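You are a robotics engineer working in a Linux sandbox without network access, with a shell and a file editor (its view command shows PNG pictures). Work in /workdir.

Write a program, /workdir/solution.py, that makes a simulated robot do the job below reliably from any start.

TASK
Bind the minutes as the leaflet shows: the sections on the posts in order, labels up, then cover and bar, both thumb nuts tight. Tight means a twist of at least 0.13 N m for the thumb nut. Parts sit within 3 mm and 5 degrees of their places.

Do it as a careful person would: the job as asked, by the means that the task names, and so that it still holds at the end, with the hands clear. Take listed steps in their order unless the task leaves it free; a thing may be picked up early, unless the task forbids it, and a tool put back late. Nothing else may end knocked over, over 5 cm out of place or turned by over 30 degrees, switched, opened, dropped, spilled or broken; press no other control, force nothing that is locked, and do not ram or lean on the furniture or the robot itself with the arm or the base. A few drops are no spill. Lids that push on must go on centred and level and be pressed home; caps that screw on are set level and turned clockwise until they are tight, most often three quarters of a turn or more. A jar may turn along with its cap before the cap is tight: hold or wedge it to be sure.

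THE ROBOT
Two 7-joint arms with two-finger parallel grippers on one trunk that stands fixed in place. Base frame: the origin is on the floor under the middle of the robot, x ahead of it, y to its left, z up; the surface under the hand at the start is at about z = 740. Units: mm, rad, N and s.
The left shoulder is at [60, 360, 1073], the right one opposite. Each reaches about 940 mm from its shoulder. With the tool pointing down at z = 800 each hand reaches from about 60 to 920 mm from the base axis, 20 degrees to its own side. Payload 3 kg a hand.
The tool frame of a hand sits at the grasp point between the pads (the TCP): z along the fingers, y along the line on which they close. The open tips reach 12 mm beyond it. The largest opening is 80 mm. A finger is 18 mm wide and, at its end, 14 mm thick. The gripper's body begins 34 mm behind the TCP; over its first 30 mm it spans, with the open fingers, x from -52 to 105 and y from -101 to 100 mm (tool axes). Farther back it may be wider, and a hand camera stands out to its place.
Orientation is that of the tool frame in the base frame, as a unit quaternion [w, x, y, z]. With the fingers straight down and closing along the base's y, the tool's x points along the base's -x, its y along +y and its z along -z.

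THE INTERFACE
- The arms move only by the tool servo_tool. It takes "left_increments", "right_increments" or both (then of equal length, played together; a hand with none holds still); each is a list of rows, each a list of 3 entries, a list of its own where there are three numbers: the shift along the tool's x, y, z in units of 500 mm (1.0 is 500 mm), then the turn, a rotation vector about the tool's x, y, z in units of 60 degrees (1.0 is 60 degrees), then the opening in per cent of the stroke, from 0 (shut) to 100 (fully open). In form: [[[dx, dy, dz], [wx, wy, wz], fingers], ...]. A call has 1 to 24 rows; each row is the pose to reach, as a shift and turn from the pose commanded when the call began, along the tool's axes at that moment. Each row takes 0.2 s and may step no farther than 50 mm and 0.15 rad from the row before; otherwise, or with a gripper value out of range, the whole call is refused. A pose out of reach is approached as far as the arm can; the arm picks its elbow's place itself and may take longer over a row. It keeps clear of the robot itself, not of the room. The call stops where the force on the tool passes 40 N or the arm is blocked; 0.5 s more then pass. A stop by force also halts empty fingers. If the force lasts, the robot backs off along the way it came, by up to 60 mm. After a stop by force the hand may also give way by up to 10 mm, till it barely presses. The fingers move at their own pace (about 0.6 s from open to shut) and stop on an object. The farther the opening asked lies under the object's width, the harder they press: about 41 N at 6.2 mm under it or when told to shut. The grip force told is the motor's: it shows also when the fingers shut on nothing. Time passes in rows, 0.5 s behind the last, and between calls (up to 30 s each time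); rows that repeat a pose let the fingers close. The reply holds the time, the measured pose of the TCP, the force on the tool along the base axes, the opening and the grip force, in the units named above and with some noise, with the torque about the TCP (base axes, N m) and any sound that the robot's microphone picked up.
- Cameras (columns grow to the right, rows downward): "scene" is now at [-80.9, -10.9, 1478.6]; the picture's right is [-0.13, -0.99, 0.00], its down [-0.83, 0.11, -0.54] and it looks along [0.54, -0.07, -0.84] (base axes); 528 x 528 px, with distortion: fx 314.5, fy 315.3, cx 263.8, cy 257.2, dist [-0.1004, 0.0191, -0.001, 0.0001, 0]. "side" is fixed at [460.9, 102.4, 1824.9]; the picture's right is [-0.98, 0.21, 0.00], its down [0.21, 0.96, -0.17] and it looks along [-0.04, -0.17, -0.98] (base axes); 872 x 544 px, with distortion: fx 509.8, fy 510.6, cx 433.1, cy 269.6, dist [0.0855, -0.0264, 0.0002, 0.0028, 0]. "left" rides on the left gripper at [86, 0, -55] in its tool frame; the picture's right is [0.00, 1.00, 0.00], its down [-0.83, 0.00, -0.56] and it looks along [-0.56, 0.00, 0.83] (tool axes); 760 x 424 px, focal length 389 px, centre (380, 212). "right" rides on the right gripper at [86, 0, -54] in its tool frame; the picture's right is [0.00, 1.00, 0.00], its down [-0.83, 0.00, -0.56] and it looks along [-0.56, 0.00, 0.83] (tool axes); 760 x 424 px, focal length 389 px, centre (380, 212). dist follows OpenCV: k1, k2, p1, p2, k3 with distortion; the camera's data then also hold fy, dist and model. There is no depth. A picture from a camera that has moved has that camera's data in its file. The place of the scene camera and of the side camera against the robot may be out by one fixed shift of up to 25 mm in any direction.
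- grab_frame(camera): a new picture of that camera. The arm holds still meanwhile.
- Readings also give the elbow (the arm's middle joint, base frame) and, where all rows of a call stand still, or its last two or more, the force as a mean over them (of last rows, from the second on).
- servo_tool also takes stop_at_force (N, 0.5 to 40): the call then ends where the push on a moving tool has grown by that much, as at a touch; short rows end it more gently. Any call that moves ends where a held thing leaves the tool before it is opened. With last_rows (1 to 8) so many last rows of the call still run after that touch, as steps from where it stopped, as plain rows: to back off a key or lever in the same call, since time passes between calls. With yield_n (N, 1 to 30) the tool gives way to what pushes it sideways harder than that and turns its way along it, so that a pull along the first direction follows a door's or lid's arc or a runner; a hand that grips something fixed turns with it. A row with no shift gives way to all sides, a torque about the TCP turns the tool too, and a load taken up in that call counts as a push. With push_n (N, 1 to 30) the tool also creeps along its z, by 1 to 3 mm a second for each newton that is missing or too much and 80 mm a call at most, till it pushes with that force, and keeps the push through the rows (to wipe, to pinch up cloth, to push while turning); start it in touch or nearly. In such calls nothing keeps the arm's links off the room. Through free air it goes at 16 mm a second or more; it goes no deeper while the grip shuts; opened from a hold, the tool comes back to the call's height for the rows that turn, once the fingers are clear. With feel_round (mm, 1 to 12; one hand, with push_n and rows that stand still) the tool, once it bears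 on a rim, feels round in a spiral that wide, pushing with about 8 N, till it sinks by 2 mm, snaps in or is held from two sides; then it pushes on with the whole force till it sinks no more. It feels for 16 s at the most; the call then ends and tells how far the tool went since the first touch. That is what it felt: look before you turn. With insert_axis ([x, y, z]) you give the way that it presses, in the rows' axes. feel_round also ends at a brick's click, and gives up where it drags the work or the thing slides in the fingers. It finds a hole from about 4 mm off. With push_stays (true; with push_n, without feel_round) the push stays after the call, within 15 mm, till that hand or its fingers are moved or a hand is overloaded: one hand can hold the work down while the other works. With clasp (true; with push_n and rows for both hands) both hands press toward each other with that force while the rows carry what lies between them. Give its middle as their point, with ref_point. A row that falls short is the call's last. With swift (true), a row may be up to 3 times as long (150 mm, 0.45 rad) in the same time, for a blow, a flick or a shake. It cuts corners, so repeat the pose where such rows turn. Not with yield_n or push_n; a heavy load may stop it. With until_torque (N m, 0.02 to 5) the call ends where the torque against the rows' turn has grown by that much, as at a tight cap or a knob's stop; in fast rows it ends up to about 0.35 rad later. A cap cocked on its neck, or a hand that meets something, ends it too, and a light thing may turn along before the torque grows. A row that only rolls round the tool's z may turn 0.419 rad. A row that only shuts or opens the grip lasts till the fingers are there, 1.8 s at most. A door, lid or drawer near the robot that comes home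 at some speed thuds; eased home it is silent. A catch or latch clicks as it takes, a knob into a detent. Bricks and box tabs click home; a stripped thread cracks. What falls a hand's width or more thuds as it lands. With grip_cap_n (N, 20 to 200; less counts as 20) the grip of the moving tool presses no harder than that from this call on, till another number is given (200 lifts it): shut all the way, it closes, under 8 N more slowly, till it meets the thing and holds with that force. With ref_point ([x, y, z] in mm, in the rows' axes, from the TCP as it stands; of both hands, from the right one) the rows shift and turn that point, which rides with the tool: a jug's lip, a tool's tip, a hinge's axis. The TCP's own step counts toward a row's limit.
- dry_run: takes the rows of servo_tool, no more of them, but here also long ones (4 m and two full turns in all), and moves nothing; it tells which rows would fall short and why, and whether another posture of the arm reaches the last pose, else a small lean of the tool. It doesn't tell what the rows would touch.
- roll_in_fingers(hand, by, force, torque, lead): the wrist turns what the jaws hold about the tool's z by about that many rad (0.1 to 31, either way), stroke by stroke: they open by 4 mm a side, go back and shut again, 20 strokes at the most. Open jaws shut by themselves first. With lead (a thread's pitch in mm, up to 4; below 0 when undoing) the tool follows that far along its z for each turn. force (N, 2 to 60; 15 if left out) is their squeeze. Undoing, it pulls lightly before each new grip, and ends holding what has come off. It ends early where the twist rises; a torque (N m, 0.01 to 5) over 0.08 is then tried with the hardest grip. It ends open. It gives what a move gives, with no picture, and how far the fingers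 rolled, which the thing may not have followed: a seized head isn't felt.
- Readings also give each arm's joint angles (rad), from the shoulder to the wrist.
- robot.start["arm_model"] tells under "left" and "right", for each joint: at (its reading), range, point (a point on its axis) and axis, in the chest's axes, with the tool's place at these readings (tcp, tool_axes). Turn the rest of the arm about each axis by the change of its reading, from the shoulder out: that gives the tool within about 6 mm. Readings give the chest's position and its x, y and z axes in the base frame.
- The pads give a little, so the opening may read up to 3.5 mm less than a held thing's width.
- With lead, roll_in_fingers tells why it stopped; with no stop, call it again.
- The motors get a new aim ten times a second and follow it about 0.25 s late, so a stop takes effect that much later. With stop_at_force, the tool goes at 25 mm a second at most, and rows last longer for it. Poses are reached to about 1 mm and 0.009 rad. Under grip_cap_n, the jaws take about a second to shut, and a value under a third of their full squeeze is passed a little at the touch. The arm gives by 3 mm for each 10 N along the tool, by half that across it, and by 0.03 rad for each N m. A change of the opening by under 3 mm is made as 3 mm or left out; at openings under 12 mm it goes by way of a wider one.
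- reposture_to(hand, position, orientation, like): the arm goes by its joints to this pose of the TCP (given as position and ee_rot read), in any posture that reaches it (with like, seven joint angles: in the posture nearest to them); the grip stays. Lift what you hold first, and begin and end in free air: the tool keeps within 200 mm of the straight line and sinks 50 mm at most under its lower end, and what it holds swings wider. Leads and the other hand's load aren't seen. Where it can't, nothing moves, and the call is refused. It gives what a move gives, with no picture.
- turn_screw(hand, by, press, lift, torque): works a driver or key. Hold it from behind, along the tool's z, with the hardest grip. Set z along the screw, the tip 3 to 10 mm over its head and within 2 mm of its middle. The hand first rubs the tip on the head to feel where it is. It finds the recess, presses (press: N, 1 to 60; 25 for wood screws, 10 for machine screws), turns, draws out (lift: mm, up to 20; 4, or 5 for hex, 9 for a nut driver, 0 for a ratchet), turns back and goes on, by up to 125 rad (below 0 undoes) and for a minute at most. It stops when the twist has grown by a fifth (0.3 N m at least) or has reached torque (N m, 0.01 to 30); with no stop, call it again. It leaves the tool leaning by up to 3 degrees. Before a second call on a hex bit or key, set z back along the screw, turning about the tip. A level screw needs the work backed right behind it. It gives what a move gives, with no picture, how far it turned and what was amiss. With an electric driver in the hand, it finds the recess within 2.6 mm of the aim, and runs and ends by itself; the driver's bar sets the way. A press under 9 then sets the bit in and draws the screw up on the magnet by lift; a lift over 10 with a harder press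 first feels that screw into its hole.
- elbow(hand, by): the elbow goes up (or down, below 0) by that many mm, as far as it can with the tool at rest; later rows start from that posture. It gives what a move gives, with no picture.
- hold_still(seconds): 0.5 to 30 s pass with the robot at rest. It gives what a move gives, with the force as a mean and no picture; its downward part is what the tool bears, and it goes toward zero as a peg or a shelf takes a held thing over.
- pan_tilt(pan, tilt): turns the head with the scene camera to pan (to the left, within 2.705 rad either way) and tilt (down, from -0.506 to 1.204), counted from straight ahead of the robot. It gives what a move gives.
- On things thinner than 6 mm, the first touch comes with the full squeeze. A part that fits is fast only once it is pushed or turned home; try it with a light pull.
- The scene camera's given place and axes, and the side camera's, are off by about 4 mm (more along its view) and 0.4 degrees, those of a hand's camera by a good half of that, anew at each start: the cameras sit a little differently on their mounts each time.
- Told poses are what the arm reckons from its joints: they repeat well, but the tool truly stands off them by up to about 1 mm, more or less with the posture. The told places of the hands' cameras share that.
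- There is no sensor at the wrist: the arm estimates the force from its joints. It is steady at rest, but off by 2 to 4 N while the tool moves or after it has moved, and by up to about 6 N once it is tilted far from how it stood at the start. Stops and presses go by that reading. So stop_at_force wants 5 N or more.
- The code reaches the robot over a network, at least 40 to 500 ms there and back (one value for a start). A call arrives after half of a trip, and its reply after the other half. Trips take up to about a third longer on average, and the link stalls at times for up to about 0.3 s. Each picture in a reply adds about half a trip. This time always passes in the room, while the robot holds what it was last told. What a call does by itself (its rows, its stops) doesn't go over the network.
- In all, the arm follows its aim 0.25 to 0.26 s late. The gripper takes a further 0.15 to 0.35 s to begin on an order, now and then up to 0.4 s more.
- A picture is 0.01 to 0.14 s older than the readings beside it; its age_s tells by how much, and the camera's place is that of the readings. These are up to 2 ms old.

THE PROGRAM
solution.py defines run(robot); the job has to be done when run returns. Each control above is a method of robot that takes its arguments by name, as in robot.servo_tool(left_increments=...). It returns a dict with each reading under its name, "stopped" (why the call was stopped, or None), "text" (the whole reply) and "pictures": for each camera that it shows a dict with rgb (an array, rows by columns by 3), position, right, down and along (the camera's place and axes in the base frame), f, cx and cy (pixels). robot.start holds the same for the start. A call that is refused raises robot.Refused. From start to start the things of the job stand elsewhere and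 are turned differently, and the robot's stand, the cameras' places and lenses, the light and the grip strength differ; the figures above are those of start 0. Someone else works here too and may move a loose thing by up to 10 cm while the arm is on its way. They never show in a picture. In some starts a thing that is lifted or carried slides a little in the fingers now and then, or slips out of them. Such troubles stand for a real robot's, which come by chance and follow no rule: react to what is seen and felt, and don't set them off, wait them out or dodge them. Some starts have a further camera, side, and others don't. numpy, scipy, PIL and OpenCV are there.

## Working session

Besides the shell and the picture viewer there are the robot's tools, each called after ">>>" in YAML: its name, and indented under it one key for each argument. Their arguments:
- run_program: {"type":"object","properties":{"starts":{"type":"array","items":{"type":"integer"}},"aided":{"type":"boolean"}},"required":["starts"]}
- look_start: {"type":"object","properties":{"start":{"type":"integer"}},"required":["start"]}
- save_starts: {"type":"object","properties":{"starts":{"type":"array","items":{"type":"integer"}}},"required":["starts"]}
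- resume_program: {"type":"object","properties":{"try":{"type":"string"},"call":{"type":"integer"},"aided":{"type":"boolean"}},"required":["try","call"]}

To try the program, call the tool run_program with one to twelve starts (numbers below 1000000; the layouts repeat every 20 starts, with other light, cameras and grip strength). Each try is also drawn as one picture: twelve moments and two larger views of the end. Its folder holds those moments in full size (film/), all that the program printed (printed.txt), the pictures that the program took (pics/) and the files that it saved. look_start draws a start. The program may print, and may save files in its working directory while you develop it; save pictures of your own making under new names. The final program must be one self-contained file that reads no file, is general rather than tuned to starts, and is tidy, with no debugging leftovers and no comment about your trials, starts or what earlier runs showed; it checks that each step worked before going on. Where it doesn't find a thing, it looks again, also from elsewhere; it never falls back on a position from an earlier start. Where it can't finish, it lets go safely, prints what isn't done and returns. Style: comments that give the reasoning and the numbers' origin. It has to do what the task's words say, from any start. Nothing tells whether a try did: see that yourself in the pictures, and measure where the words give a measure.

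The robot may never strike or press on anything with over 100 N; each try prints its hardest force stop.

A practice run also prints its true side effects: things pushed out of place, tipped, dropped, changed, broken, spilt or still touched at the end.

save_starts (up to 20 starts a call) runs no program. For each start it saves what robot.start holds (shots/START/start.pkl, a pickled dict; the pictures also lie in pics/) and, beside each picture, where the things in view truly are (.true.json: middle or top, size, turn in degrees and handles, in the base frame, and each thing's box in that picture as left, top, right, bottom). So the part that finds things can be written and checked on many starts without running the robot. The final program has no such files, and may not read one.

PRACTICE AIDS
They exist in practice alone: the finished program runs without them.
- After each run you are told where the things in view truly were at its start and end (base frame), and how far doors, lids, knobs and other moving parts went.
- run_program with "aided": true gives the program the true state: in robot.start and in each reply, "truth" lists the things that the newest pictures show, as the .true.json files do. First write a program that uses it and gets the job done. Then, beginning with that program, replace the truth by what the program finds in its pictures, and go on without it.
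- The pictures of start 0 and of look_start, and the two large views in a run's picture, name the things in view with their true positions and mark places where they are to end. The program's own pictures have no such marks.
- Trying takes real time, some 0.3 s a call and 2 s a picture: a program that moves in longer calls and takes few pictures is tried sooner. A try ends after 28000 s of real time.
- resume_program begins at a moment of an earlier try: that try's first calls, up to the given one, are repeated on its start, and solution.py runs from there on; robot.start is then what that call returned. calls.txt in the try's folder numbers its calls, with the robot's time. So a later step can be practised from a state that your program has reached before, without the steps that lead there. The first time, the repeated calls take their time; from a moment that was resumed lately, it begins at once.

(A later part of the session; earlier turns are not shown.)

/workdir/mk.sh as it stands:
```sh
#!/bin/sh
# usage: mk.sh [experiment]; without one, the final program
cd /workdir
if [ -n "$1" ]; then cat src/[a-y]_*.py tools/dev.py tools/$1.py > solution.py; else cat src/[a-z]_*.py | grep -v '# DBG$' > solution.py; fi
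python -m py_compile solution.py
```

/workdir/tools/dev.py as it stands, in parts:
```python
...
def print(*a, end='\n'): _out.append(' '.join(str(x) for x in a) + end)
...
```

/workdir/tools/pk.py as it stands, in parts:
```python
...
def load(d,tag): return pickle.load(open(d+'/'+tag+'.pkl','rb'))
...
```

```bash
cd /workdir && cat src/e_fallen.py src/f_sheets.py
```

```text
class Swing:
    """Poses in which one pad of the open hand turns a sheet up about its other long edge. `rim` is
    a point under the edge that rises, `out` points there in the sheet's plane, and `gap` is the
    free height under it."""

    def __init__(self, rim, out, normal, gap):
        self.rim, self.out, self.side = rim, out, np.cross(out, normal)
        up = unit(Z - self.side[2] * self.side)
        self.outward = np.cross(up, self.side)
        x = -self.side * np.sign(self.side[0])
        self.R = np.column_stack([x, np.cross(x, up), -up])
        # Half of the gap is for the leaning fingertip's own thickness, half for its depth under the rim.
        lean = np.interp(gap, (1, 14, 30, 40, 110), (2, 30, 30, 50, 72))
        self.leans, self.depths = (lean, max(lean, 35)), (min(gap / 2, 15), 15)
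        # From this rise on, the shutting finger's 40 mm bring the sheet in line with the hand.
        self.last = max(90 - self.leans[1] - np.degrees(40 / SECTION_HEIGHT + np.arcsin(out @ up)), 1.0)

    def pose(self, rise, squeeze=0.0):
        """Friction has to carry the rim till the pad is a ramp under it; so long it is squeezed."""
        lean = rot(self.side, -np.interp(rise, (5, 22), self.leans))
        depth, out, R = np.interp(rise, (15, 30), self.depths), rot(self.side, rise) @ self.out, lean @ self.R
        rim = self.rim + SECTION_HEIGHT * (out - self.out) + SECTION_T * np.sin(np.radians(rise)) * self.outward
        return rim - squeeze * (rise < 20) * out + (depth - FINGER_TIP) * R[:, 2] - 40 * lean @ self.outward, R


class Taking(Bench):
    """Getting hold of a sheet by its top edge: in the rack, or where it has fallen."""

    def shift_binder(self, away):
        """The back lies loose. Two fingertips push it by its posts till these stand `away` from
        the rack, or as near to that as the bar's rests allow. Returns whether they had to."""
        for pushes in range(3):
            P, hand, way = self.posts, self.left, self.rack.R @ Y
            distance = min(away - self.rack.local(P.origin)[1], (self.rests.origin - P.origin) @ way - 48)
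            if abs(distance) < 20:
                return pushes > 0
            side = np.sign(distance)
            low, touch = self.stack - POST_H + FINGER_TIP + 12, side * (FINGER[0] / 2 + POST_R)
            hand.asked = POST_GAP - FINGER[1]
            hand.travel(P.at(0, -touch - 8 * side, low), P.R @ ACROSS, P.origin[2] + 45)
            hand.go(P.origin + (distance - touch) * way + low * Z, self.rack.R @ ACROSS, step=8.0)
            self.posts = Frame(hand.p + touch * way - low * Z, self.rack.yaw)
            hand.follow([(hand.p - 8 * side * way, hand.R), (hand.p - 8 * side * way + 80 * Z, hand.R)])
            hand.asked = 80.0
            self.measure_posts(8.0)
        raise Trouble("the binder does not slide")

    def pinch(self, at, upright, opening=22.0):
        """Comes down over a sheet's edge with the TCP to the frame `at`, and shuts the fingers.
        A sheet that leans is first pushed till the TCP is at `upright`. Open by 22 mm, the fingers
        fit between the neighbours."""
        hand = self.right
        hand.asked = opening
        hand.travel(at.at(0, 0, 44), at.R @ DOWN, self.floor + CARRY)
        if not hand.go(at.origin, step=15.0, settle=1, stop_at_force=15):
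            if np.linalg.norm(upright - at.origin) > 3:
                hand.go(upright, step=5.0, settle=1, stop_at_force=6)
            if hand.grip(SECTION_T):
                return True
        hand.release(opening)
        hand.lift(50)
        return False

    def beside_tab(self, colour):
        """The x on a sheet's top edge nearest to its middle where the fingers clear the tab."""
        tab, clear = self.slots[colour][1], (TAB_WIDTH + FINGER[0]) / 2 + 6
        return 0.0 if tab is None or abs(tab) > clear else tab - np.sign(tab or 1) * clear

    def see_edge(self, colour, guess):
        """The frame on a standing sheet's top edge, seen from straight above, or None."""
        self.right.asked = 80.0
        for x, reach_x, reach_y in ((-100, 0, 10), (-60, 110, 14)):
            view = self.look_from(self.right, guess.at(x, 0, 255), guess.at(5), guess.R @ Y, self.floor + CARRY)
            seen, score = find_edge(view, guess, reach_x, reach_y, colour == "navy")
            print("edge", guess.local(seen.origin).round(1), round(score, 2))  # DBG
            if score > 0.4:
                return seen
        return None

    def take_from_slot(self, colour):
        """Returns the grip, or None. A grip is the TCP's x along the top edge and its depth under it."""
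        edge, x = self.see_edge(colour, self.slots[colour][0]), self.beside_tab(colour)
        if edge is None:
            return None
        at = Frame(edge.at(x, 0, -SHEET_GRIP), edge.yaw)
        return (x, SHEET_GRIP) if self.pinch(at, at.origin) else None

    # ------------------------------------------------------------ after a slip

    def find_sheet(self, colour):
        """The middle of a loose sheet's upper face, its axes, and whether its label shows."""
        rack, views, rims, share = self.rack, [], [], 0.0
        self.left.asked = 80.0
        for eye, y, right in (((0, 300, 260), 80, X), ((-60, 200, 430), 90, Y), ((-60, 20, 430), -40, Y),
                              ((0, 110, 330), -170, X), ((-60, -50, 450), -170, Y)):
            views.append(self.look_from(self.left, rack.at(*eye), rack.at(0, y), rack.R @ right,
                                        self.floor + 260, settle=2))
            rims.append(sheet_rim(views[-1], colour, self.leaflet_foot()))
            seen = [(view, rim) for view, rim in zip(views, rims) if len(rim) > 50]
            print("rim", len(rims[-1]))  # DBG
            if len(views) >= 3 and len(seen) >= 2:
                middle, axes, share = fit_sheet(*zip(*seen), size_of(colour))
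                share *= middle[2] - abs(axes[2, 1]) * SECTION_HEIGHT / 2 > self.floor - 15
                print("sheet", len(seen), rack.local(middle), axes[:, 0], axes[:, 2], round(share, 2))  # DBG
                if share > 0.7:
                    break
        if share < 0.7 and colour != "navy":                # perhaps hidden by its neighbours but for its tab
            x = self.slots[colour][1]
            tab, score = find_tab(views, colour, rack, x)
            print("sheet tab", rack.local(tab), score)  # DBG
            if score > 0.75 and (share < 0.45 or axes[2, 2] < 0.2):
                return rack.at(rack.local(tab)[0] - x, rack.local(tab)[1], SECTION_HEIGHT / 2), rack.R @ rot(X, 90), True
        if share < 0.45:
            raise Trouble(f"the {colour} sheet is not in sight")
        return middle, axes, np.mean([shows_label(view, middle, axes) for view, _ in seen]) > 0.3

    def standing(self, but):
        """Where the other sheets stand in the rack, along its y."""
        return [self.rack.local(edge.origin)[1] for colour, (edge, _) in self.slots.items() if colour != but]

    def take_leaning(self, colour, foot, up, yaw):
        """Takes a sheet that stands in or by the rack. Where it leans on another, only its tab is free."""
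        height = size_of(colour)[1]
        foot[2] = self.floor if foot[2] < self.floor + 20 else foot[2]
        edge = Frame(foot + height * up, yaw)
        self.park(self.left)
        if any(abs(self.rack.local(edge.origin)[1] - y) < 24 for y in self.standing(colour)):
            x, depth = self.slots[colour][1], -TAB_HEIGHT - 3
            at = Frame(edge.at(x, 0, -depth), yaw)
            return (x, depth) if self.pinch(at, at.origin, 40.0) else None
        edge, x = self.see_edge(colour, edge) or edge, self.beside_tab(colour)
        strip = (FINGER_TIP + SHEET_GRIP) / 2       # the fingers stand astride the middle of what they reach over
        at = Frame(edge.at(x) - strip * up + (strip - SHEET_GRIP) * Z, edge.yaw)
        upright = edge.at(x) - height * up + (height - SHEET_GRIP) * Z
        return (x, SHEET_GRIP) if self.pinch(at, upright) else None

    def drag(self, middle, axes, goal, aside=0.0):
        """Two fingertips press on a sheet, `aside` from its middle, and take that middle to the frame
        `goal`, unless it is about there. Returns whether they had to."""
        sheet, normal = Frame(middle, yaw_of(axes)), axes[:, 2]
        x, y, _ = goal.local(sheet.origin)
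        print("off", np.round([x, y, sheet.yaw - goal.yaw], 1))  # DBG
        if abs(x) < 20 and abs(y) < 10 and abs(sheet.yaw - goal.yaw) < 12:
            return False
        hand, clear = self.left, 10 + 60 * abs(normal[0]) + FINGER[0] / 2 * abs(normal[1] / normal[2])
        hand.asked = 80.0
        hand.travel(sheet.at(aside, 0, FINGER_TIP + clear), sheet.R @ ACROSS, self.floor + CARRY_LOW)
        hand.lift(-15 - clear, step=4.0, stop_at_force=5)
        hand.go(np.r_[goal.at(aside)[:2], hand.p[2]], goal.R @ ACROSS, step=5.0, turn=0.05, push_n=6, stop_at_force=15)
        hand.sync()
        hand.lift(70)
        return True

    def tip_up(self, swing, push):
        """One pad pushes a lying sheet, by `push` at most, till its other edge is stopped. Then it
        turns the sheet up, the fingers shut, and the hand rises till the sheet hangs from it.
        Returns whether it holds the sheet."""
        hand, outward, (start, R) = self.right, swing.outward, swing.pose(0)
        self.park(self.left)
        hand.asked = 80.0
        hand.travel(np.r_[start[:2], start[2] + 130], R, self.floor + CARRY)
        hand.raise_elbow()
        hand.travel(start + 8 * outward - (swing.depths[0] + 10) * R[:, 2], R, hand.p[2], settle=2)
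        hand.go(start + 8 * outward - Z, step=3.0, settle=2, stop_at_force=15)
        print("down", hand.p_now - start, hand.force, swing.leans, swing.depths)  # DBG
        over = max(hand.p_now[2] - start[2], 0.0) * Z           # off what the fingertip has met
        hand.go(start + 8 * outward + over, settle=2)
        for _ in range(3):                                      # a stop short of the rim is no touch
            stopped = hand.go(start - push * outward + over, step=2.0, stop_at_force=8)
            print("touch", stopped and stopped[:30], hand.p_now - start, hand.force)  # DBG
            if not stopped or (hand.p_now - start) @ outward < 2:
                break
        swing.rim = swing.rim + over + ((hand.p_now - start) @ outward) * outward
        rises = [rise for rise in (0, 0, 0, 2, 5, 10, 15, 22) if rise < swing.last] + [swing.last]
        hand.follow([swing.pose(rise, 1.2) for rise in rises], step=3.0, turn=0.03)
        if not hand.grip(SECTION_T):
            hand.release(80.0)
        print("tipped", hand.opening, hand.force)  # DBG
        hand.go(hand.p + 20 * outward + 70 * Z, step=15.0)
        hand.go(np.r_[(hand.p + 40 * outward)[:2], max(swing.rim[2] + 180, self.floor + CARRY_LOW)])
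        hand.go(hand.p, self.rack.R @ DOWN)
        if outward[1] > 0:                                      # out of the left hand's way
            hand.travel(self.rack.at(0, 25, CARRY), hand.R, self.floor + CARRY)
        return hand.holding

    def take_from_stack(self, colour, middle, axes, label_up):
        """Returns the grip on a sheet that lies on the stack, or None after a step toward it. Its
        foot needs a stop, the posts if its label is up, else the rack, and its top edge has to overhang."""
        P, height, out = self.posts, size_of(colour)[1], axes[:, 1] * (-1 if label_up else 1)
        goal = Frame(P.at(0, -POST_R - 3 - height / 2 if label_up else RACK_FACE - NEAR + height / 2), P.yaw)
        if self.drag(middle, axes, goal) or self.shift_binder(ROOM if label_up else NEAR):
            return None
        # The stack's known height tells the rim's better than the pictures do.
        x, foot = self.beside_tab(colour), middle - height / 2 * out
        rim = middle + height / 2 * out - thickness_of(colour) * axes[:, 2] + x * axes[:, 0]
        rise = self.stack * (1 if label_up else height / (-HOLE_TO_EDGE - P.local(foot)[1]))
        rim[2], gap = self.floor + rise, rise if label_up else rise - self.stack
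        square = rot(Z, P.yaw - yaw_of(axes))       # as the push against the stop will turn it
        swing = Swing(rim, square @ out, square @ axes[:, 2], min(gap, 30.0))
        return (x, SHEET_GRIP) if self.tip_up(swing, 40.0) else None

    def take_from_top(self, colour, middle, axes):
        """The same for a sheet that lies on the rack's plates, or on the standing sheets."""
        half, x = size_of(colour)[1] / 2, self.beside_tab(colour)
        rim = middle + axes @ [x, half, -thickness_of(colour)]
        face, aside = RACK_FACE, 0.0
        if middle[2] > self.floor + 100:            # pressed over the tabs under it, it passes the next one
            under = [tab for edge, tab in self.slots.values() if tab is not None and abs((edge.origin - middle) @ axes[:, 1]) < half]
            face, aside = max(self.standing(colour)), np.median(under or [0.0])
        if self.drag(middle, axes, Frame(self.rack.at(0, face + 28 - half), self.rack.yaw), aside):
            return None
        return (x, SHEET_GRIP) if self.tip_up(Swing(rim, axes[:, 1], axes[:, 2], rim[2] - self.floor), 0.0) else None

    def take_fallen(self, colour, middle, axes, label_up):
        """Returns the grip on a fallen sheet, or None after a step toward it."""
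        half, up = size_of(colour)[1] / 2, axes[:, 1] * np.sign(axes[2, 1])
        foot, front = middle - half * up, middle + half * axes[:, 1] - thickness_of(colour) * axes[:, 2]
        if axes[2, 2] < 0.6 and self.rack.local(foot)[1] < 45:
            return self.take_leaning(colour, foot, up, yaw_of(axes))
        if self.posts.local(front)[1] > 10 - HOLE_TO_EDGE and front[2] > self.floor + self.stack - 4:
            return self.take_from_stack(colour, middle, axes, label_up)
        if axes[2, 2] < 0.85 and self.rack.local(foot)[1] >= 45:
            self.shift_binder(HOLE_TO_EDGE + 22)    # it leans like a ladder; the back pushes its foot in
            return None
        return self.take_from_top(colour, middle, axes)


class Threading(Taking):
    """Threading the sheets on the posts."""

    def carry(self, colour, grip):
        """Lifts the held sheet over what stands in its way, no higher, and brings it to the binder."""
        hand = self.right
        far = max(self.standing(colour), default=-np.inf) - self.rack.local(hand.p)[1]
        hand.go(np.r_[hand.p[:2], self.floor + (CARRY if far > 0 else CARRY_LOW) + SHEET_GRIP - grip[1]], step=25.0)
        past = [(hand.p + self.rack.R @ [0, far + 30, 0], hand.R)] if far > 0 else []
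        hand.follow(past + [(self.posts.at(grip[0], -150, CARRY_LOW - POST_H + SHEET_GRIP - grip[1]), self.posts.R @ DOWN)])

    def see_holes(self, view, mouth, axes, thickness, reach):
        """The middle between the held sheet's holes, on its underside, and the sheet's turn."""
        top = mouth + thickness * axes[:, 2]
        found = [find_hole(view, top + axes @ p, reach, axes=axes) for p in PAIR]
        middle, turn = fit_pair(view, np.array([pixel for pixel, _ in found]), top, axes)
        score = min(score for _, score in found)
        print("holes", self.posts.local(middle - thickness * axes[:, 2]).round(1), (middle - top).round(1), round(turn, 2), round(score, 2), self.right.force)  # DBG
        if score < 0.4 or np.linalg.norm(middle - top) > 2 * reach:
            return None, 0.0
        return middle - thickness * axes[:, 2], turn

    def hook(self, grip, thickness):
        """Sets the holes of the held sheet on the tips, guided by the left camera."""
        P, hand = self.posts, self.right
        axes = P.R @ rot(X, -HOOK_TILT)             # of the sheet: along the spine, to it, its normal
        R = P.R @ rot(X, 90 - HOOK_TILT) @ DOWN
        lever = axes @ [grip[0], grip[1] - HOLE_TO_EDGE, thickness / 2]     # from the holes to the hand
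        hand.go(P.at(0, -45, 65) + lever, R)
        hand.raise_elbow()
        # At the first stop the tips still show beside the sheet, in case the binder has moved.
        stops = [(-8, 20), (1, 4)]
        for k in range(5):
            aim = P.at(0, *stops[0])
            hand.go(aim + lever, R, step=15.0, settle=3)
            view = self.left.look()
            mouth, turn = self.see_holes(view, aim, axes, thickness, 5.0 if k else 14.0)
            if mouth is None:
                return False
            level = rot(axes[:, 2], -turn if abs(turn) > 0.3 else 0.0)
            lever, R = level @ (hand.p - mouth), level @ R
            if len(stops) == 1 and abs(P.local(mouth)[0]) < 1.0 and abs(turn) < 0.6:
                break
            if len(stops) == 2 and self.see_posts(view, 2.0):
                P, stops = self.posts, stops[1:]
            elif len(stops) == 2 and k:
                return False
        # Down till the rim rests on the tips, then toward the hand till it drops over them.
        hand.follow([(P.at(0, 1, -4.4) + lever, R), (P.at(0, -3.1, -5.4) + lever, R)], step=1.5, settle=1)
        mouth, _ = self.see_holes(self.left.look(), P.at(0, -1.8, -2.9), axes, thickness, 3.0)
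        # Seated, the tips stand about 3 mm into the holes; with no tip under it the sheet is at 6.
        return mouth is not None and 0.5 < (P.origin - mouth) @ axes[:, 2] < 5.3

    def lower(self, back):
        """Opens the fingers and lets the sheet's far edge down on the lower one. The sheet turns on
        the tips till it is flat enough to slide down the posts; then the finger is drawn away.
        `back` is for an edge that ends up farther from the posts than a threaded sheet's."""
        P, hand = self.posts, self.right
        hand.open_slowly()
        x = P.local(hand.p)[0]

        def pose(y, z):
            # The edge rests 15 mm from the fingertip. The hand steepens as it sinks, to stay off the board.
            R = P.R @ rot(X, 90 - np.interp(z, (-27, 11, 40), (55, 46, 38))) @ DOWN
            return P.at(x, y - back, z) + R @ [0, 41, 3], R
        last = self.stack - POST_H + 23             # the finger's corner hangs 20 mm under that point
        way = [pose(-np.interp(z, (-27, 11, 21, 40), (139.5, 137.5, 136.5, 131)), z)
               for z in np.linspace(40, last, 8)]
        hand.follow(way + [pose(-160, last)], step=4.0, turn=0.03)
        hand.follow([(hand.p + 70 * Z, hand.R), (np.r_[P.at(x, -330)[:2], self.floor + CARRY], P.R @ DOWN)])

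    def press_down(self, height):
        """Two fingertips between the posts push down a sheet that has caught on them."""
        P, hand = self.posts, self.left
        hand.asked = 30.0
        hand.travel(P.at(0, 0, FINGER_TIP + 10), P.R @ ACROSS, P.origin[2] + 45)
        hand.go(P.at(0, 0, FINGER_TIP + height - POST_H + 1), step=5.0, stop_at_force=8)
        hand.go(P.at(0, 0, 60))
        hand.asked = 80.0

    def is_threaded(self, colour):
        height = self.stack + thickness_of(colour)
        for attempt in range(2):
            if attempt:
                self.press_down(height)
            try:
                view = self.measure_posts(7.0)
            except Trouble:                     # the sheet may lie over their tips
                return False
            if lies_flat(view, Frame(self.posts.at(0, 0, height - POST_H), self.posts.yaw), colour):
                return True
        return False

    def thread(self, colour, grip):
        """Takes the held sheet to the posts and threads it. Returns whether it lies on them."""
        hand = self.right
        for _ in range(3):
            self.carry(colour, grip)
            if self.hook(grip, thickness_of(colour)):
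                self.lower(TAB_HEIGHT * (grip[1] < 0))
                self.tops = [self.tops[0], colour]
                return self.is_threaded(colour)
            print("HOOK FAILED")  # DBG
            hand.lift(45, step=12.0)
            hand.go(hand.p + self.posts.R @ [0, -30, 40])
            self.measure_posts()
        # It hangs badly, or upside down: it is laid on the stack, to be taken anew.
        P, R = self.posts, self.posts.R @ rot(X, 45) @ DOWN
        foot = P.at(grip[0], -20, self.stack - POST_H + 10)
        hand.go(foot - (size_of(colour)[1] - grip[1]) * R[:, 2], R, step=12.0, stop_at_force=10)
        self.lower(28.0)
        return False

    def get_ready(self):
        self.shift_binder(ROOM)
        self.measure_posts()

    def mend(self, colour):
        """One step with a sheet that is not where it should be. Returns whether it is on the posts."""
        self.right.release(max(self.right.opening, 22.0))
        self.park(self.right)
        middle, axes, label_up = self.find_sheet(colour)
        print("label up", label_up)  # DBG
        self.left.travel(*self.watch_pose(), self.floor + 260, settle=3)
        self.see_posts(self.left.look(), 12.0)
        threaded = self.posts.at(0, size_of(colour)[1] / 2 - HOLE_TO_EDGE, self.stack + thickness_of(colour) - POST_H)
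        if label_up and np.linalg.norm(middle - threaded) < 4 and axes[2, 2] > 0.999:
            return True
        grip = self.take_fallen(colour, middle, axes, label_up)
        if grip is None:
            return False
        self.get_ready()
        return self.thread(colour, grip)

    def bind(self, colour, first=0):
        for attempt in range(first, 8 if first else 12):
            try:
                if attempt:
                    done = self.mend(colour)
                else:
                    self.get_ready()
                    grip = self.take_from_slot(colour)
                    done = grip is not None and self.thread(colour, grip)
            except Dropped:
                print("DROPPED")  # DBG
                continue
            if done:
                self.tops, self.stack = [colour], self.stack + thickness_of(colour)
                del self.slots[colour]
                return
        raise Trouble(f"the {colour} sheet did not go on the posts")

    def push_home(self):
        """Two fingertips push the filled binder by its spine, back to where it lay."""
        P, hand, way = self.posts, self.left, self.home.R @ Y
        distance, touch = self.home.local(P.origin)[1], POST_TO_SPINE - 2 + FINGER[0] / 2
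        if distance > 10:
            hand.travel(P.at(0, touch + 10, -16), P.R @ ACROSS, P.origin[2] + 45)
            hand.go(P.origin + (touch - distance) * way - 16 * Z, self.home.R @ ACROSS, step=8.0)
            self.posts = Frame(hand.p - touch * way + 16 * Z, self.home.yaw)
            hand.follow([(hand.p + 8 * way, hand.R), (hand.p + 8 * way + 80 * Z, hand.R)])
        self.measure_posts(8.0)
```

```bash
cd /workdir && cat src/g_nuts.py src/z_run.py tools/dev.py tools/x6.py tools/x15.py tools/x16.py
```

```text
class Job(Threading):
    """The bar and the nuts, and the whole job in its order."""

    def set_down(self, spot):
        """Puts what the left hand holds down, with the TCP at `spot`."""
        hand = self.left
        hand.travel(spot + 12 * Z, hand.R, self.floor + LOW)
        hand.lift(-11.5, step=4.0, settle=1, stop_at_force=10)
        hand.release(hand.opening + 16)
        hand.lift(40)

    def sink_on_posts(self, touch):
        """Lowers the held part by 4.6 mm from `touch`, where it meets the tips' level. If it bears
        on a tip instead, it feels round for the hole. Returns whether it is on."""
        hand = self.left
        hand.go(touch + 3 * Z, step=8.0, settle=2, stop_at_force=12)
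        hand.go(touch - 4.6 * Z, step=1.0, settle=1, stop_at_force=12)
        print("sunk", hand.p_now - touch, hand.force)  # DBG
        if hand.p_now[2] > touch[2] - 2:
            hand.play([(hand.p, hand.R)] * 2, push_n=8, feel_round=4)
            hand.sync()
            print("felt", hand.p_now - touch, hand.reply["text"][-300:])  # DBG
        return hand.p_now[2] < touch[2] - 2

    # ------------------------------------------------------------ bar

    def see_pair(self, view, guess, find, reach):
        """The frame between two holes or tips that lie level at the height of `guess`, or None."""
        found = [find(view, point, reach) for point in guess.points(PAIR)]
        a, b = view.on_plane(np.array([pixel for pixel, _ in found]), guess.origin)
        print("pair", guess.local((a + b) / 2).round(1), round(np.linalg.norm(b - a), 1), [round(s, 2) for _, s in found])  # DBG
        if min(score for _, score in found) < 0.4 or abs(np.linalg.norm(b - a) - POST_GAP) > 1.5:
            return None
        return between(a, b)

    def see_bar(self):
        """The middle of the bar's top and its axes, or None. Unless it lies level at the expected
        height, a second picture from beside it tells each hole's height."""
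        guess = self.bar
        views = [self.look_close(guess.origin, guess.R @ DOWN)]
        level = self.see_pair(views[0], guess, find_hole, 5.0)
        if level is not None:
            return level.origin, level.R
        views.append(self.look_close(guess.at(0, 50, 20), guess.R @ DOWN))
        a, b = (triangulate(views, [find_hole(view, hole, 10.0)[0] for view in views]) for hole in guess.points(PAIR))
        print("sloped", self.posts.local([a, b]).round(1), np.linalg.norm(b - a).round(1))  # DBG
        if abs(np.linalg.norm(b - a) - POST_GAP) > 2:
            return None
        along, across = unit(b - a), unit(np.cross(Z, b - a))
        return (a + b) / 2, np.column_stack([along, across, np.cross(along, across)])

    def draw_out(self, middle, axes, y):
        """Where a finger has no room beside the bar, two fingertips press on it and draw it to `y`
        from the posts. The arm gives by 2 mm, which makes 7 N."""
        P, hand = self.posts, self.left
        press = middle + 3 * np.sign(y) * axes[:, 1] + (FINGER_TIP - 2) * Z
        hand.asked = 80.0
        hand.travel(press + 10 * Z, axes @ ACROSS, self.floor + LOW)
        hand.go(press, step=3.0, settle=1, stop_at_force=25)
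        hand.go(np.r_[P.at(0, y)[:2], hand.p[2]], P.R @ ACROSS, step=5.0, turn=0.05, stop_at_force=25)
        hand.lift(70)

    def pick_bar(self, middle, axes):
        """Takes the bar between its holes. Returns the TCP's place in the bar's frame, or None."""
        hand, R = self.left, axes @ DOWN
        ground = self.floor + self.stack * (middle[2] > self.floor + self.stack)
        points = self.obstacles(ground, self.nuts)
        grips = [middle + axes @ [x, 0, 4.5] for x in (0, -12, 12, -24, 24)]
        grips = [np.r_[p[:2], max(p[2], ground + FINGER_TIP + 1.2)] for p in grips]
        p = max(grips, key=lambda p: min(room(points, p, R), 4.0))
        print("bar grip", (p - middle) @ axes, room(points, p, R))  # DBG
        if room(points, p, R) < 0:
            self.draw_out(middle, axes, 80.0 if ground == self.floor else -50.0)
            return None
        hand.travel(p + 15 * Z, R, hand.p[2] - 25)
        hand.go(p, step=8.0, settle=3, stop_at_force=10)
        if not hand.grip(BAR[1]):
            hand.release(BAR[1] + 14)
            return None
        grip = (hand.p_now - middle) @ axes * [1, 0, 1]         # the closing fingers centre the bar
        hand.go(np.r_[hand.p[:2], self.floor + LOW], step=15.0)
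        return grip

    def lay_bar(self):
        hand = self.left
        for attempt in range(10):
            if attempt:
                self.find_bar()
                self.measure_posts()
            close = self.look_close(self.posts.origin, self.posts.R @ DOWN)
            self.posts = P = self.see_pair(close, self.posts, find_tip, 3.0) or self.posts
            try:
                hand.asked = BAR[1] + 14
                seen = self.see_bar()
                grip = seen and self.pick_bar(*seen)
                if grip is None:
                    continue
                touch = P.at(*grip) + BAR_T * Z
                hand.travel(touch + 20 * Z, P.R @ DOWN, self.floor + LOW)
                if not self.sink_on_posts(touch):
                    self.set_down(self.rests.at(*grip))
                    continue
                hand.release(BAR[1] + 16)
                hand.lift(50)
            except Dropped:
                print("DROPPED")  # DBG
                pass                                    # it may have fallen on to the posts
            hand.asked = 80.0
            if self.bar_is_on():
                self.bar = None
                return
        raise Trouble("the bar did not go on the posts")

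    def bar_is_on(self):
        view = self.measure_posts()
        top = Frame(self.posts.at(0, 0, self.stack + BAR_T - POST_H), self.posts.yaw)
        return any(shows_strip(view, mask, top) for mask in metal_masks(view))

    # ------------------------------------------------------------ nuts

    def free_spot(self, others):
        """A place on the board beyond the bar's rests, away from the other nut."""
        spots = [self.rests.at(x, y, -BAR_TOP) for y in (100, 150) for x in (0, -65, 65)]
        return next(spot for spot in spots if all(np.linalg.norm(spot - top) > 60 for top in others))

    def right_nut(self, aslant, guess, others):
        """Turns a nut that lies on its top or its side by 73 degrees, collar downward; it falls on by
        itself to its side or its foot. The leans are the most that keep the camera and the body off the
        board. Where the leaning hand has no room, it carries the nut out. Returns whether it had to."""
        hand, hold, leans = self.left, np.array([3.0, 0.0, 10.0]), {-25: 48, 48: -25, 0: 0}
        above = self.look_from(hand, guess + 180 * Z, guess, self.home.R @ X, self.floor + LOW, settle=3)
        grounds = self.floor + np.array([0, -BOARD_T, self.stack])
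        overlap, ground, middle, collar = fit_tumbled_nut([above, aslant], guess, grounds)
        if overlap < 0.7 or collar[2] < -0.5:
            return False
        if collar[2] > 0.5:
            turns = [(yaw, lean, 9 * (lean == 0)) for yaw in YAWS for lean in (-25, 0)]
        else:
            toward = between(middle, middle + collar).yaw - self.home.yaw
            turns = [(toward + half_turns * 180, lean, 9 * (lean == 0))
                     for half_turns in range(-2, 2) for lean in (48 if half_turns % 2 else -25, 0)]
        turns = [turn for turn in turns if YAWS[0] - 10 <= turn[0] <= YAWS[-1] + 10]
        lean, p, R = self.roomiest(middle, hold, ground, others, turns)
        print("righting", lean, round(yaw_of(-R)), self.posts.local(middle))  # DBG
        hand.travel(p + 25 * Z, R, self.floor + LOW + 40)
        hand.go(p, step=5.0, settle=2, stop_at_force=10)
        if hand.grip(2 * NUT_R):
            hand.follow([(hand.p + 80 * Z, R), (hand.p + 80 * Z, self.home.R @ ACROSS)], step=15.0)
            spot = self.free_spot(others) + (NUT_R + 1.5) * Z
            _, p, R = self.roomiest(spot, hold, self.floor, others,
                                    [(yaw, leans[lean], 0.02 * abs(yaw + 135)) for yaw in YAWS])
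            hand.travel(p + 25 * Z, R, hand.p[2])
            hand.go(p, step=5.0, settle=2, stop_at_force=10)
        hand.release(2 * NUT_R + 16)
        hand.follow([(hand.p + 80 * Z, R), (hand.p + 80 * Z, self.home.R @ ACROSS)])
        return True

    def pick_nut(self, guess):
        """Takes a loose nut. Returns the way from its top to the TCP, or None."""
        hand, others = self.left, [other for other in self.nuts if other is not guess]
        turns = [(yaw, lean, 0.25 * abs(lean) + 0.01 * abs(yaw)) for yaw in YAWS for lean in (0, -8, 8, -15, 15)]
        _, _, R = self.roomiest(guess + NUT_GRIP * Z, np.zeros(3), guess[2] - NUT_H, others, turns)
        hand.asked = 2 * NUT_R + 16
        view = self.look_close(guess, R)
        top = self.see_nut(view, guess)
        if (top is None or self.tumbled) and self.right_nut(view, guess, others) or top is None:
            return None
        hand.travel(top + 20 * Z, R, hand.p[2])
        hand.go(top + NUT_GRIP * Z, step=8.0, settle=3, stop_at_force=10)
        if not hand.grip(2 * NUT_R):
            hand.release(2 * NUT_R + 16)
            return None
        grip = hand.p_now - top
        grip -= R[:, 1] * (grip @ R[:, 1])              # the closing fingers centre the nut
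        print("nut grip", hand.opening, grip, hand.reply["left_grasp_force"])  # DBG
        self.nuts = others
        hand.go(np.r_[hand.p[:2], self.floor + LOW], step=15.0)
        return grip

    def put_nut_aside(self, grip):
        top = self.free_spot(self.nuts) + NUT_H * Z
        self.set_down(top + grip)
        self.nuts.append(top)

    def clear_nuts(self):
        """Moves nuts out of the back's way and from beside the bar's middle."""
        for _ in range(8):
            in_way = [top for top, (x, y, _) in zip(self.nuts, self.rests.local(self.nuts))
                      if (abs(x) < 135 and y < 0) or np.hypot(x, y) < 55]
            if not in_way:
                return
            try:
                grip = self.pick_nut(in_way[0])
                if grip is not None:
                    self.put_nut_aside(grip)
                    continue
            except Dropped:
                print("DROPPED")  # DBG
                self.tumbled = True
            self.find_nuts()
        raise Trouble("a thumb nut could not be moved out of the way")

    def set_nut(self, end):
        """Sets a nut on one post, where it sinks by 4.5 mm to the thread's start. Returns that tip."""
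        hand = self.left
        for attempt in range(10):
            if attempt:
                self.measure_posts()
            if attempt or not self.nuts:
                self.find_nuts()
            try:
                grip = self.pick_nut(self.nuts[0])
                if grip is None:
                    continue
                tip = self.posts.points(PAIR)[end]
                view = self.look_close(tip, hand.R)
                pixel, score = find_tip(view, tip, 4.0)
                print("tip", view.on_plane(pixel, tip) - tip, round(score, 2))  # DBG
                tip = view.on_plane(pixel, tip)
                if score > 0.4 and not hand.go(tip + grip + (NUT_H + 12) * Z):
                    if self.sink_on_posts(tip + grip + NUT_H * Z):
                        hand.release(2 * NUT_R + 14)
                        self.nut_on[end] = True
                        return tip
                self.put_nut_aside(grip)
            except Dropped:
                print("DROPPED")  # DBG
                self.tumbled = True
        raise Trouble("a thumb nut did not go on its post")

    def stroke(self, axis):
        """One clockwise stroke of 240 degrees about `axis`. So long a stroke keeps the loose binder
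        from creeping away. Returns whether the nut was between the fingers."""
        hand = self.left

        def roll(*yaws):
            return hand.follow([(hand.p, self.home.R @ rot(Z, yaw) @ DOWN) for yaw in yaws], turn=0.4)
        if roll(-70, 50):
            return False
        # At 32 N the pads slip on the knurl at about 0.27 N m: well tight, and safe for the thread.
        hand.fingers(0.0, grip_cap_n=32)
        if abs(hand.opening - 2 * NUT_R) > 4 or hand.go(axis) or roll(-70, -190):
            return False
        gripped = abs(hand.opening - 2 * NUT_R) < 4
        hand.fingers(2 * NUT_R + 14)
        return gripped

    def is_tight(self):
        """Single readings of the twist are too rough, so the robot's own test tries the nut."""
        hand = self.left
        hand.go(hand.p, self.home.R @ ACROSS, turn=0.4)
        hand.read(self.robot.roll_in_fingers(hand="left", by=1.0, force=20, torque=TIGHT + 0.04, lead=0.8))
        hand.sync()
        print("tight", hand.reply["stopped"], [l for l in hand.reply["text"].split("\n") if "rolled" in l])  # DBG
        return "rose to the torque" in (hand.reply["stopped"] or "")

    def screw_down(self, end, tip):
        """The thread takes six and a half turns, or ten strokes; from then on the nut is tried."""
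        hand, strokes = self.left, 0
        above = (self.stack + BAR_T + NUT_H + 4.5 - POST_H) * Z     # the pads hold the nut all the way down
        hand.go(tip + above, self.home.R @ ACROSS, step=5.0)
        for _ in range(20):
            if self.stroke(tip + above):
                strokes += 1
                if strokes >= 10 and self.is_tight():
                    self.leave_nut()
                    return
            else:
                hand.release(2 * NUT_R + 24)
                self.leave_nut()
                tip = self.see_set_nut(end)
                hand.asked = 2 * NUT_R + 14
                hand.travel(tip + above, self.home.R @ ACROSS, self.floor + LOW, step=15.0)
        raise Trouble("a thumb nut did not get tight")

    def leave_nut(self):
        hand = self.left
        hand.follow([(hand.p + 50 * Z, hand.R), (hand.p + 50 * Z, self.home.R @ ACROSS)], grip_cap_n=200)

    def see_set_nut(self, end):
        """Finds the binder anew, then the nut on one of its posts. Returns that post's tip."""
        self.find_binder()
        tip = self.posts.points(PAIR)[end]
        top = tip + 6 * Z                               # halfway between a loose nut's top and a tight one's
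        view = self.look_from(self.left, top + 150 * Z, top, self.posts.R @ Y, self.floor + 200, settle=3)
        seen, score = fit_nut(view, top, 12.0)
        if score < 0.25:
            raise Trouble("a thumb nut is not on its post")
        self.posts = Frame(self.posts.origin + seen - top, self.posts.yaw)
        return tip + seen - top

    # ------------------------------------------------------------ all of it

    def prepare(self):
        self.left.fingers(80.0)
        for _ in range(3):
            self.find_binder()
            if self.calibrate():
                break
        else:
            raise Trouble("the posts could not be measured")
        self.home = self.posts
        order = self.read_order()
        print(order)  # DBG
        self.find_bar()
        self.rests = self.bar
        self.find_nuts()
        self.clear_nuts()
        self.read_rack()
        self.measure_posts()
        return order

    def steps(self):
        """Does the job, and yields the name of each step when it is done."""
        for colour in self.prepare():
            print("---", colour)  # DBG
            self.bind(colour)
        yield "the sections"
        self.bind("navy")
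        self.park(self.right)
        self.push_home()
        yield "the cover"
        self.lay_bar()
        yield "the bar"
        for end, name in enumerate(("the first thumb nut", "the second thumb nut")):
            self.screw_down(end, self.set_nut(end))
            yield name

    def clear_hands(self):
        """Sets down what is still held where the hand is, opens, and moves both hands away."""
        for hand in (self.left, self.right):
            try:
                if hand.holding:
                    hand.go(np.r_[hand.p[:2], self.floor + FINGER_TIP], step=10.0, stop_at_force=6)
            except Dropped:
                pass
            hand.release(hand.opening + 16)
            self.park(hand)


def run(robot):
    job = Job(robot)
    left = ["the sections", "the cover", "the bar", "the first thumb nut", "the second thumb nut"]
    try:
        for step in job.steps():
            left.remove(step)
        print("The minutes are bound and both thumb nuts are tight.")
    except (Trouble, robot.Refused) as why:
        print(f"Stopped: {why}. Not done: {', '.join(left)}.")
    finally:
        try:
            job.clear_hands()
        except (Trouble, robot.Refused) as why:
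            print(f"The hands may not be clear: {why}.")


import pickle, traceback
def save(job, tag):
    d = {k: v for k, v in job.__dict__.items() if k not in ('robot', 'left', 'right') and not callable(v)}
    enc = lambda v: ('F', v.origin, v.yaw) if isinstance(v, Frame) else {k: enc(x) for k, x in v.items()} if isinstance(v, dict) else tuple(enc(x) for x in v) if isinstance(v, tuple) else v
    d = enc(d); d['arms'] = [(a.p, a.R, a.asked, a.mount) for a in (job.left, job.right)]
    pickle.dump(d, open(tag + '.pkl', 'wb'))
    print('saved', tag, 'clock', job.robot.hold_still(seconds=0.5)['clock'])
def restore(robot, path):
    job = Job(robot); d = pickle.load(open(path, 'rb'))
    dec = lambda v: (Frame(v[1], v[2]) if len(v) == 3 and isinstance(v[0], str) and v[0] == 'F' else tuple(dec(x) for x in v)) if isinstance(v, tuple) else {k: dec(x) for k, x in v.items()} if isinstance(v, dict) else v
    for a, s in zip((job.left, job.right), d.pop('arms')): a.p, a.R, a.asked, a.mount = s
    job.__dict__.update(dec(d))
    if hasattr(job, 'top'): job.tops = [job.top]
    return job
def T(arm, name):
    return [(t['centre'], t.get('yaw'), t.get('tilt'), t.get('foot_top_z')) for t in arm.reply.get('truth', []) if name in t['name']]
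np.set_printoptions(precision=2, suppress=True, linewidth=200)
class Logged:
    def __init__(s, robot): s._r = robot; s.log = []; s.start = robot.start; s.Refused = robot.Refused; s.n = 0
    def __getattr__(s, name):
        f = getattr(s._r, name)
        def g(**kw):
            r = f(**kw); s.n += 1
            fr = traceback.extract_stack()[:-1]
            where = [x.name for x in fr if x.name not in ('play', 'follow', 'go', 'travel', 'run', 'do', '<module>', 'lift', 'fingers', 'look')][-2:]
            s.log.append(dict(n=s.n, name=name, where=where, kw={k: v for k, v in kw.items() if 'incr' not in k}, reply={k: v for k, v in r.items() if k not in ('pictures',)}))
            if r.get('stopped') or 'sound' in r.get('text', '') or 'heard' in r.get('text', ''): print('!!', s.n, where[-1], str(r.get('stopped'))[:90], [l for l in r['text'].split('\n') if 'sound' in l or 'heard' in l])
            return r
        return g
    def dump(s): pickle.dump(s.log, open('log.pkl', 'wb'))
import builtins
_out = []
def print(*a, end='\n'): _out.append(' '.join(str(x) for x in a) + end)
def restore_any(robot):
    import glob
    best = None
    for f in glob.glob('/workdir/runs/*/end.pkl') + glob.glob('/workdir/runs/*/drop_*.pkl'):
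        a = pickle.load(open(f, 'rb'))['arms']
        e = np.linalg.norm(a[0][0] - robot.start['left_position']) + np.linalg.norm(a[1][0] - robot.start['right_position'])
        if best is None or e < best[0]: best = e, f
    print('state', best)
    return restore(robot, best[1])
def finish(robot, tail=900):
    robot.dump(); open('out.txt', 'w').write(''.join(_out)); builtins.print(''.join(_out)[-tail:])
def true_sheet(job, colour, reply=None):
    reply = reply or job.robot.log[-1]['reply']
    t = [x for x in reply.get('truth', []) if (colour if colour != 'navy' else 'cover') in x['name']]
    return t[0] if t else None
def run(robot):
    robot = Logged(robot); job = Job(robot)
    try:
        for s in job.steps(): print('STEP', s, robot.n)
        print('DONE')
        job.left.asked = 80.; job.left.travel(*job.watch_pose(), job.floor + 120); job.left.look()
    except Exception as e:
        print('FAILED at call', robot.n, traceback.format_exc()[-300:])
    try: save(job, 'end')
    except Exception as e: builtins.print(e)
    try: job.clear_hands()
    except Exception as e: print('clear', repr(e))
    robot.dump()
    open('out.txt', 'w').write(''.join(_out)); builtins.print(''.join(_out)[-300:])
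def run(robot):
    robot = Logged(robot); job = restore(robot, f'/workdir/runs/{RUN}/end.pkl'); job.nut_on = [False, False]
    for a in (job.left, job.right): a.read(robot.start); a.sync(); a.asked = a.opening
    job.measure_posts(); job.find_nuts()
    hand = job.left; play = hand.play; st = dict(s=None); lines = []
    def tb():
        t = [x for x in robot.log[-1]['reply'].get('truth', []) if 'nut' in x['name']]
        return [((job.posts.local(x['centre']).round() + [0, 0, 50]).astype(int).tolist(), x.get('tilt')) for x in t]
    def play2(poses, openings=None, **o):
        if st['s'] is not None and hand.holding:
            for n, (p, R) in enumerate(poses):
                if job.posts.local(p)[1] < st['s']:
                    st['s'] = None
                    m = min(len(poses), n + 4); hand.holding = False
                    play(poses[:m], [0.] * n + [40.] * (m - n)); robot.hold_still(seconds=2)
                    save(job, f'drop_{robot.n + 1}')
                    lines.append(f'\n@{robot.n} from {job.posts.local(p).round()} {tb()}')
                    raise Dropped
        return play(poses, openings, **o)
    hand.play = play2
    steps0 = hand.steps
    hand.steps = lambda way, step, turn: steps0(way, min(step, st['v']) if hand.holding and st['s'] else step, turn)
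    try:
        for k, s in enumerate(SLIST):
            st['s'] = s; st['v'] = 40 - k % 3 * 8
            tip = job.set_nut(k % 2); lines.append(f'set {robot.n}')
            job.nut_on = [False, False]
            hand.grip(24); hand.lift(40); job.put_nut_aside(NUT_GRIP * Z); job.nuts = job.nuts[::-1]
    except Exception as e:
        lines.append(f'FAILED {robot.n} ' + traceback.format_exc()[-250:])
    finish(robot, 1); builtins.print(' '.join(lines))
SLIST = [200, 150, 110, 70, 45, 30, 15, 5, 170, 130]
RUN = '061_start315'
def run(robot):
    robot = Logged(robot); job = restore_any(robot); job.tumbled = True
    for a in (job.left, job.right): a.read(robot.start); a.sync(); a.asked = a.opening
    rn = job.right_nut
    def right_nut(*a):
        r = rn(*a)
        print('->', r, robot.n, [(job.posts.local(x['centre']).round().tolist(), x['yaw'], x['tilt']) for x in robot.log[-1]['reply'].get('truth', []) if 'nut' in x['name']])
        return r
    job.right_nut = right_nut
    fn = job.find_nuts
    def find_nuts():
        fn(); job.nuts.sort(key=lambda t: np.linalg.norm(t[:2] - KEEP), reverse=True)
    job.find_nuts = find_nuts
    try:
        job.measure_posts(); job.nuts = []
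        job.set_nut(0); print('SET', robot.n)
    except Exception as e:
        print('FAILED at call', robot.n, traceback.format_exc()[-400:])
    finish(robot, 1); builtins.print('\n'.join(l[:200] for l in ''.join(_out).split('\n') if not l.startswith(('posts', 'chest', 'head')))[-1800:])
KEEP = np.array([525, 402])
```

```bash
cd /workdir && ls runs | tail -12; ls runs/068_start315 | head -30; sed -n '395,410p' runs/068_start315/calls.txt; wc -l runs/068_start315/calls.txt; cat runs/068_start315/printed.txt | tail -20
```

```text
061_start310
061_start311
061_start315
061_start318
062_start0
063_start300
064_start300
065_start300
066_start300
067_start315
068_start315
069_start315
calls.txt
drop_14.pkl
drop_148.pkl
drop_181.pkl
drop_47.pkl
drop_87.pkl
film
film.png
log.pkl
out.txt
pics
printed.txt
solution.py
395 716.7 s servo_tool
396 716.9 s grab_frame
397 718.1 s servo_tool
398 720.2 s servo_tool
399 722.1 s servo_tool
400 723.8 s servo_tool
401 726.6 s servo_tool
402 729.4 s hold_still
403 730.6 s hold_still
404 735.2 s servo_tool
405 735.4 s grab_frame
406 737.6 s servo_tool
407 737.8 s grab_frame
408 742.9 s servo_tool
409 743.2 s grab_frame
410 743.6 s dry_run
426 runs/068_start315/calls.txt



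@14 from [-17. 174.  50.] [([-17, 165, 7], 0), ([-97, 268, 7], 0)] set 31 
@47 from [ 22. 142.  50.] [([24, 129, 7], 0), ([-92, 269, 7], 0)] set 71 
@87 from [-4. 89. 50.] [([-6, 69, 7], 0), ([-70, 267, 7], 0)] set 114 
@148 from [40. 66. 50.] [([23, 130, 7], 0), ([-90, 245, 7], 0)] set 165 
@181 from [-17.  29.  50.] [([-18, 50, 7], 180), ([-93, 245, 7], 0)] set 201 FAILED 204 poses[-1:] * settle, **options)
           ~~~~~~~~~^^^^^^^^^^^^^^^^^^^^^^^^^^^^^^^^^^^^^^^^
  File "solution.py", line 1653, in play2
    return play(poses, openings, **o)
  File "solution.py", line 178, in play
    raise Dropped
<run_path>.Dropped
```

```bash
cd /workdir && ./mk.sh x16 && echo BUILT
```

```text
BUILT
```

>>> resume_program:
  try: "068_start315"
  call: 403
  aided: true

```text
start 315: the program ran to its end; ended at 757 s after 15 calls; force stops 0; side effects: none; picture: runs/070_start315/film.png
truly, at the start (base frame, mm): orange section middle [608.0, -168.0, 829.0], turned 44.0 degrees; purple section middle [608.0, -285.0, 829.0], turned 43.0 degrees; blue section middle [608.0, -90.0, 829.0], turned 42.0 degrees; green section middle [608.0, -207.0, 829.0], turned 42.0 degrees; yellow section middle [608.0, -129.0, 829.0], turned 41.0 degrees; red section middle [608.0, -246.0, 829.0], turned 40.0 degrees; binder cover middle [608.0, -324.0, 825.0], turned -55.0 degrees; clamp bar middle [618.0, 260.0, 763.0], turned -90.0 degrees; thumb nut middle [605.0, 342.0, 756.0], turned 69.0 degrees; thumb nut middle [525.0, 402.0, 756.0], turned 100.0 degrees; binder back middle [623.0, 70.0, 774.0], turned -90.0 degrees; binder leaflet middle [906.0, 130.0, 873.0], turned -89.0 degrees; binding board middle [588.0, 50.0, 764.0], turned -90.0 degrees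; white lead middle [694.0, -540.0, 743.0]; white plug middle [785.0, -504.0, 747.0], turned -90.0 degrees
truly, at the end (base frame, mm): orange section middle [616.0, 96.0, 762.0], turned -94.0 degrees; purple section middle [616.0, 96.0, 767.0], turned -94.0 degrees; blue section middle [616.0, 95.0, 772.0], turned -94.0 degrees; green section middle [616.0, 95.0, 777.0], turned -94.0 degrees; yellow section middle [616.0, 95.0, 782.0], turned -94.0 degrees; red section middle [616.0, 94.0, 787.0], turned -94.0 degrees; binder cover middle [617.0, 100.0, 791.0], turned -95.0 degrees; clamp bar middle [621.0, 161.0, 801.0], turned -94.0 degrees; thumb nut middle [576.0, 187.0, 756.0], turned -69.0 degrees; thumb nut middle [525.0, 402.0, 756.0], turned 100.0 degrees; binder back middle [617.0, 101.0, 781.0], turned -94.0 degrees; binding board middle [588.0, 50.0, 764.0], turned -90.0 degrees


state (np.float64(139.231724984188), '/workdir/runs/026_start13/end.pkl')
FAILED at call 15 Traceback (most recent call last):
  File "solution.py", line 1727, in run
    job.measure_posts(); job.nuts = []
    ~~~~~~~~~~~~~~~~~^^
  File "solution.py", line 794, in measure_posts
    self.find_binder()
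    ~~~~~~~~~~~~~~~~^^
  File "solution.py", line 723, in find_binder
    raise Trouble("the binder is not in sight")
<run_path>.Trouble: the binder is not in sight
```

```bash
cd /workdir && python - <<'E'
import pickle, numpy as np
d=pickle.load(open('runs/068_start315/drop_181.pkl','rb'))
print(d['arms'][0][0], d['arms'][1][0])
L=pickle.load(open('runs/068_start315/log.pkl','rb'))
for e in L[176:186]: print(e['n'], e['name'], e['where'], e['reply'].get('left_position'), e['reply'].get('right_position'), e['reply'].get('clock'))
L=pickle.load(open('runs/070_start315/log.pkl','rb'))
for e in L[:3]: print(e['n'], e['name'], e['where'], e['reply'].get('left_position'), e['reply'].get('right_position'), e['reply'].get('clock'))
E
sed -n '400,406p' runs/070_start315/calls.txt
```

```text
[600.13679811 157.94716266 849.3       ] [ 420.         -467.16479651 1120.        ]
177 servo_tool ['grip', 'play2'] [616.7, 362.2, 765.0] [419.5, -467.0, 1120.2] 722.1
178 servo_tool ['pick_nut', 'play2'] [617.0, 362.8, 838.5] [419.6, -466.9, 1120.2] 723.8
179 servo_tool ['look_close', 'play2'] [600.0, 157.9, 848.8] [419.7, -467.3, 1120.1] 726.6
180 hold_still ['look_close', 'play2'] [600.0, 158.4, 848.9] [419.6, -467.3, 1120.1] 729.4
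181 hold_still ['play2', 'save'] [600.0, 158.4, 848.9] [419.6, -467.3, 1120.1] 730.6
182 servo_tool ['look_from', 'play2'] [619.8, 181.7, 890.8] [419.6, -467.2, 1120.1] 735.2
183 grab_frame ['measure_posts', 'look_from'] None None None
184 servo_tool ['look_from', 'play2'] [619.9, 133.3, 891.2] [419.5, -467.3, 1120.2] 737.6
185 grab_frame ['measure_posts', 'look_from'] None None None
186 servo_tool ['look_from', 'play2'] [592.2, 283.2, 1093.0] [419.6, -467.0, 1120.2] 742.9
1 servo_tool ['measure_posts', 'look_from'] [526.4, 105.0, 890.5] [420.0, -466.8, 1120.0] 737.9
2 grab_frame ['measure_posts', 'look_from'] None None None
3 servo_tool ['measure_posts', 'look_from'] [525.2, 57.2, 890.3] [420.0, -466.8, 1120.1] 740.3
400 726.9 s servo_tool
401 729.6 s servo_tool
402 732.5 s hold_still
403 733.7 s hold_still
404 737.9 s servo_tool
405 738.1 s grab_frame
406 740.3 s servo_tool
```

```bash
cd /workdir && ls -la runs/068_start315/*.pkl runs/061_start315/*.pkl; grep -n "def restore_any" -A10 solution.py; grep -n "glob" tools/*.py | head
```

```text
-rw-r--r-- 1 agent agent   1042 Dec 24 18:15 runs/061_start315/end.pkl
-rw-r--r-- 1 agent agent 592659 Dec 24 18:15 runs/061_start315/log.pkl
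-rw-r--r-- 1 agent agent   1131 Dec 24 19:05 runs/068_start315/drop_14.pkl
-rw-r--r-- 1 agent agent   1131 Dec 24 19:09 runs/068_start315/drop_148.pkl
-rw-r--r-- 1 agent agent   1131 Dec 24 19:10 runs/068_start315/drop_181.pkl
-rw-r--r-- 1 agent agent   1131 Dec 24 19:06 runs/068_start315/drop_47.pkl
-rw-r--r-- 1 agent agent   1131 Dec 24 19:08 runs/068_start315/drop_87.pkl
-rw-r--r-- 1 agent agent 695099 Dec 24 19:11 runs/068_start315/log.pkl
1698:def restore_any(robot):
1699-    import glob
1700-    best = None
1701-    for f in glob.glob('/workdir/runs/*/end.pkl') + glob.glob('/workdir/runs/*/drop_*.pkl'):
1702-        a = pickle.load(open(f, 'rb'))['arms']
1703-        e = np.linalg.norm(a[0][0] - robot.start['left_position']) + np.linalg.norm(a[1][0] - robot.start['right_position'])
1704-        if best is None or e < best[0]: best = e, f
1705-    print('state', best)
1706-    return restore(robot, best[1])
1707-def finish(robot, tail=900):
1708-    robot.dump(); open('out.txt', 'w').write(''.join(_out)); builtins.print(''.join(_out)[-tail:])
tools/al.py:1:import sys,glob; sys.path.insert(0,'/workdir/tools')
tools/al.py:3:for _f in sorted(glob.glob('/workdir/src/[a-y]_*.py')): exec(compile(open(_f).read(),_f,'exec'))
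tools/al.py:22:    fs=sorted((f for f in glob.glob(d+'/pics/*.png') if not os.path.basename(f).startswith('000')),key=lambda f:int(os.path.basename(f).split('_')[0]))
tools/dev.py:37:    import glob
tools/dev.py:39:    for f in glob.glob('/workdir/runs/*/end.pkl') + glob.glob('/workdir/runs/*/drop_*.pkl'):
tools/pk.py:1:import sys,pickle,glob,re
tools/pk.py:5:    return sorted(glob.glob('/workdir/runs/01[34]_start*'),key=lambda s:int(re.findall(r'start(\d+)',s)[0]))
tools/summ.py:1:import json,glob,pickle
tools/summ.py:4:    for f in glob.glob(f'shots/{i}/pics/*.true.json'):
tools/t10.py:1:import json,glob,numpy as np
```

```bash
cd /workdir && cat > tools/x17.py <<'E'
def run(robot):
    import glob
    builtins.print(robot.start['left_position'], robot.start['right_position'], [f for f in glob.glob('/workdir/runs/06[5-9]*/*.pkl')])
    a = pickle.load(open('/workdir/runs/068_start315/drop_181.pkl', 'rb'))['arms']; builtins.print(a[0][0], a[1][0])
E
./mk.sh x17 && echo BUILT
```

```text
BUILT
```

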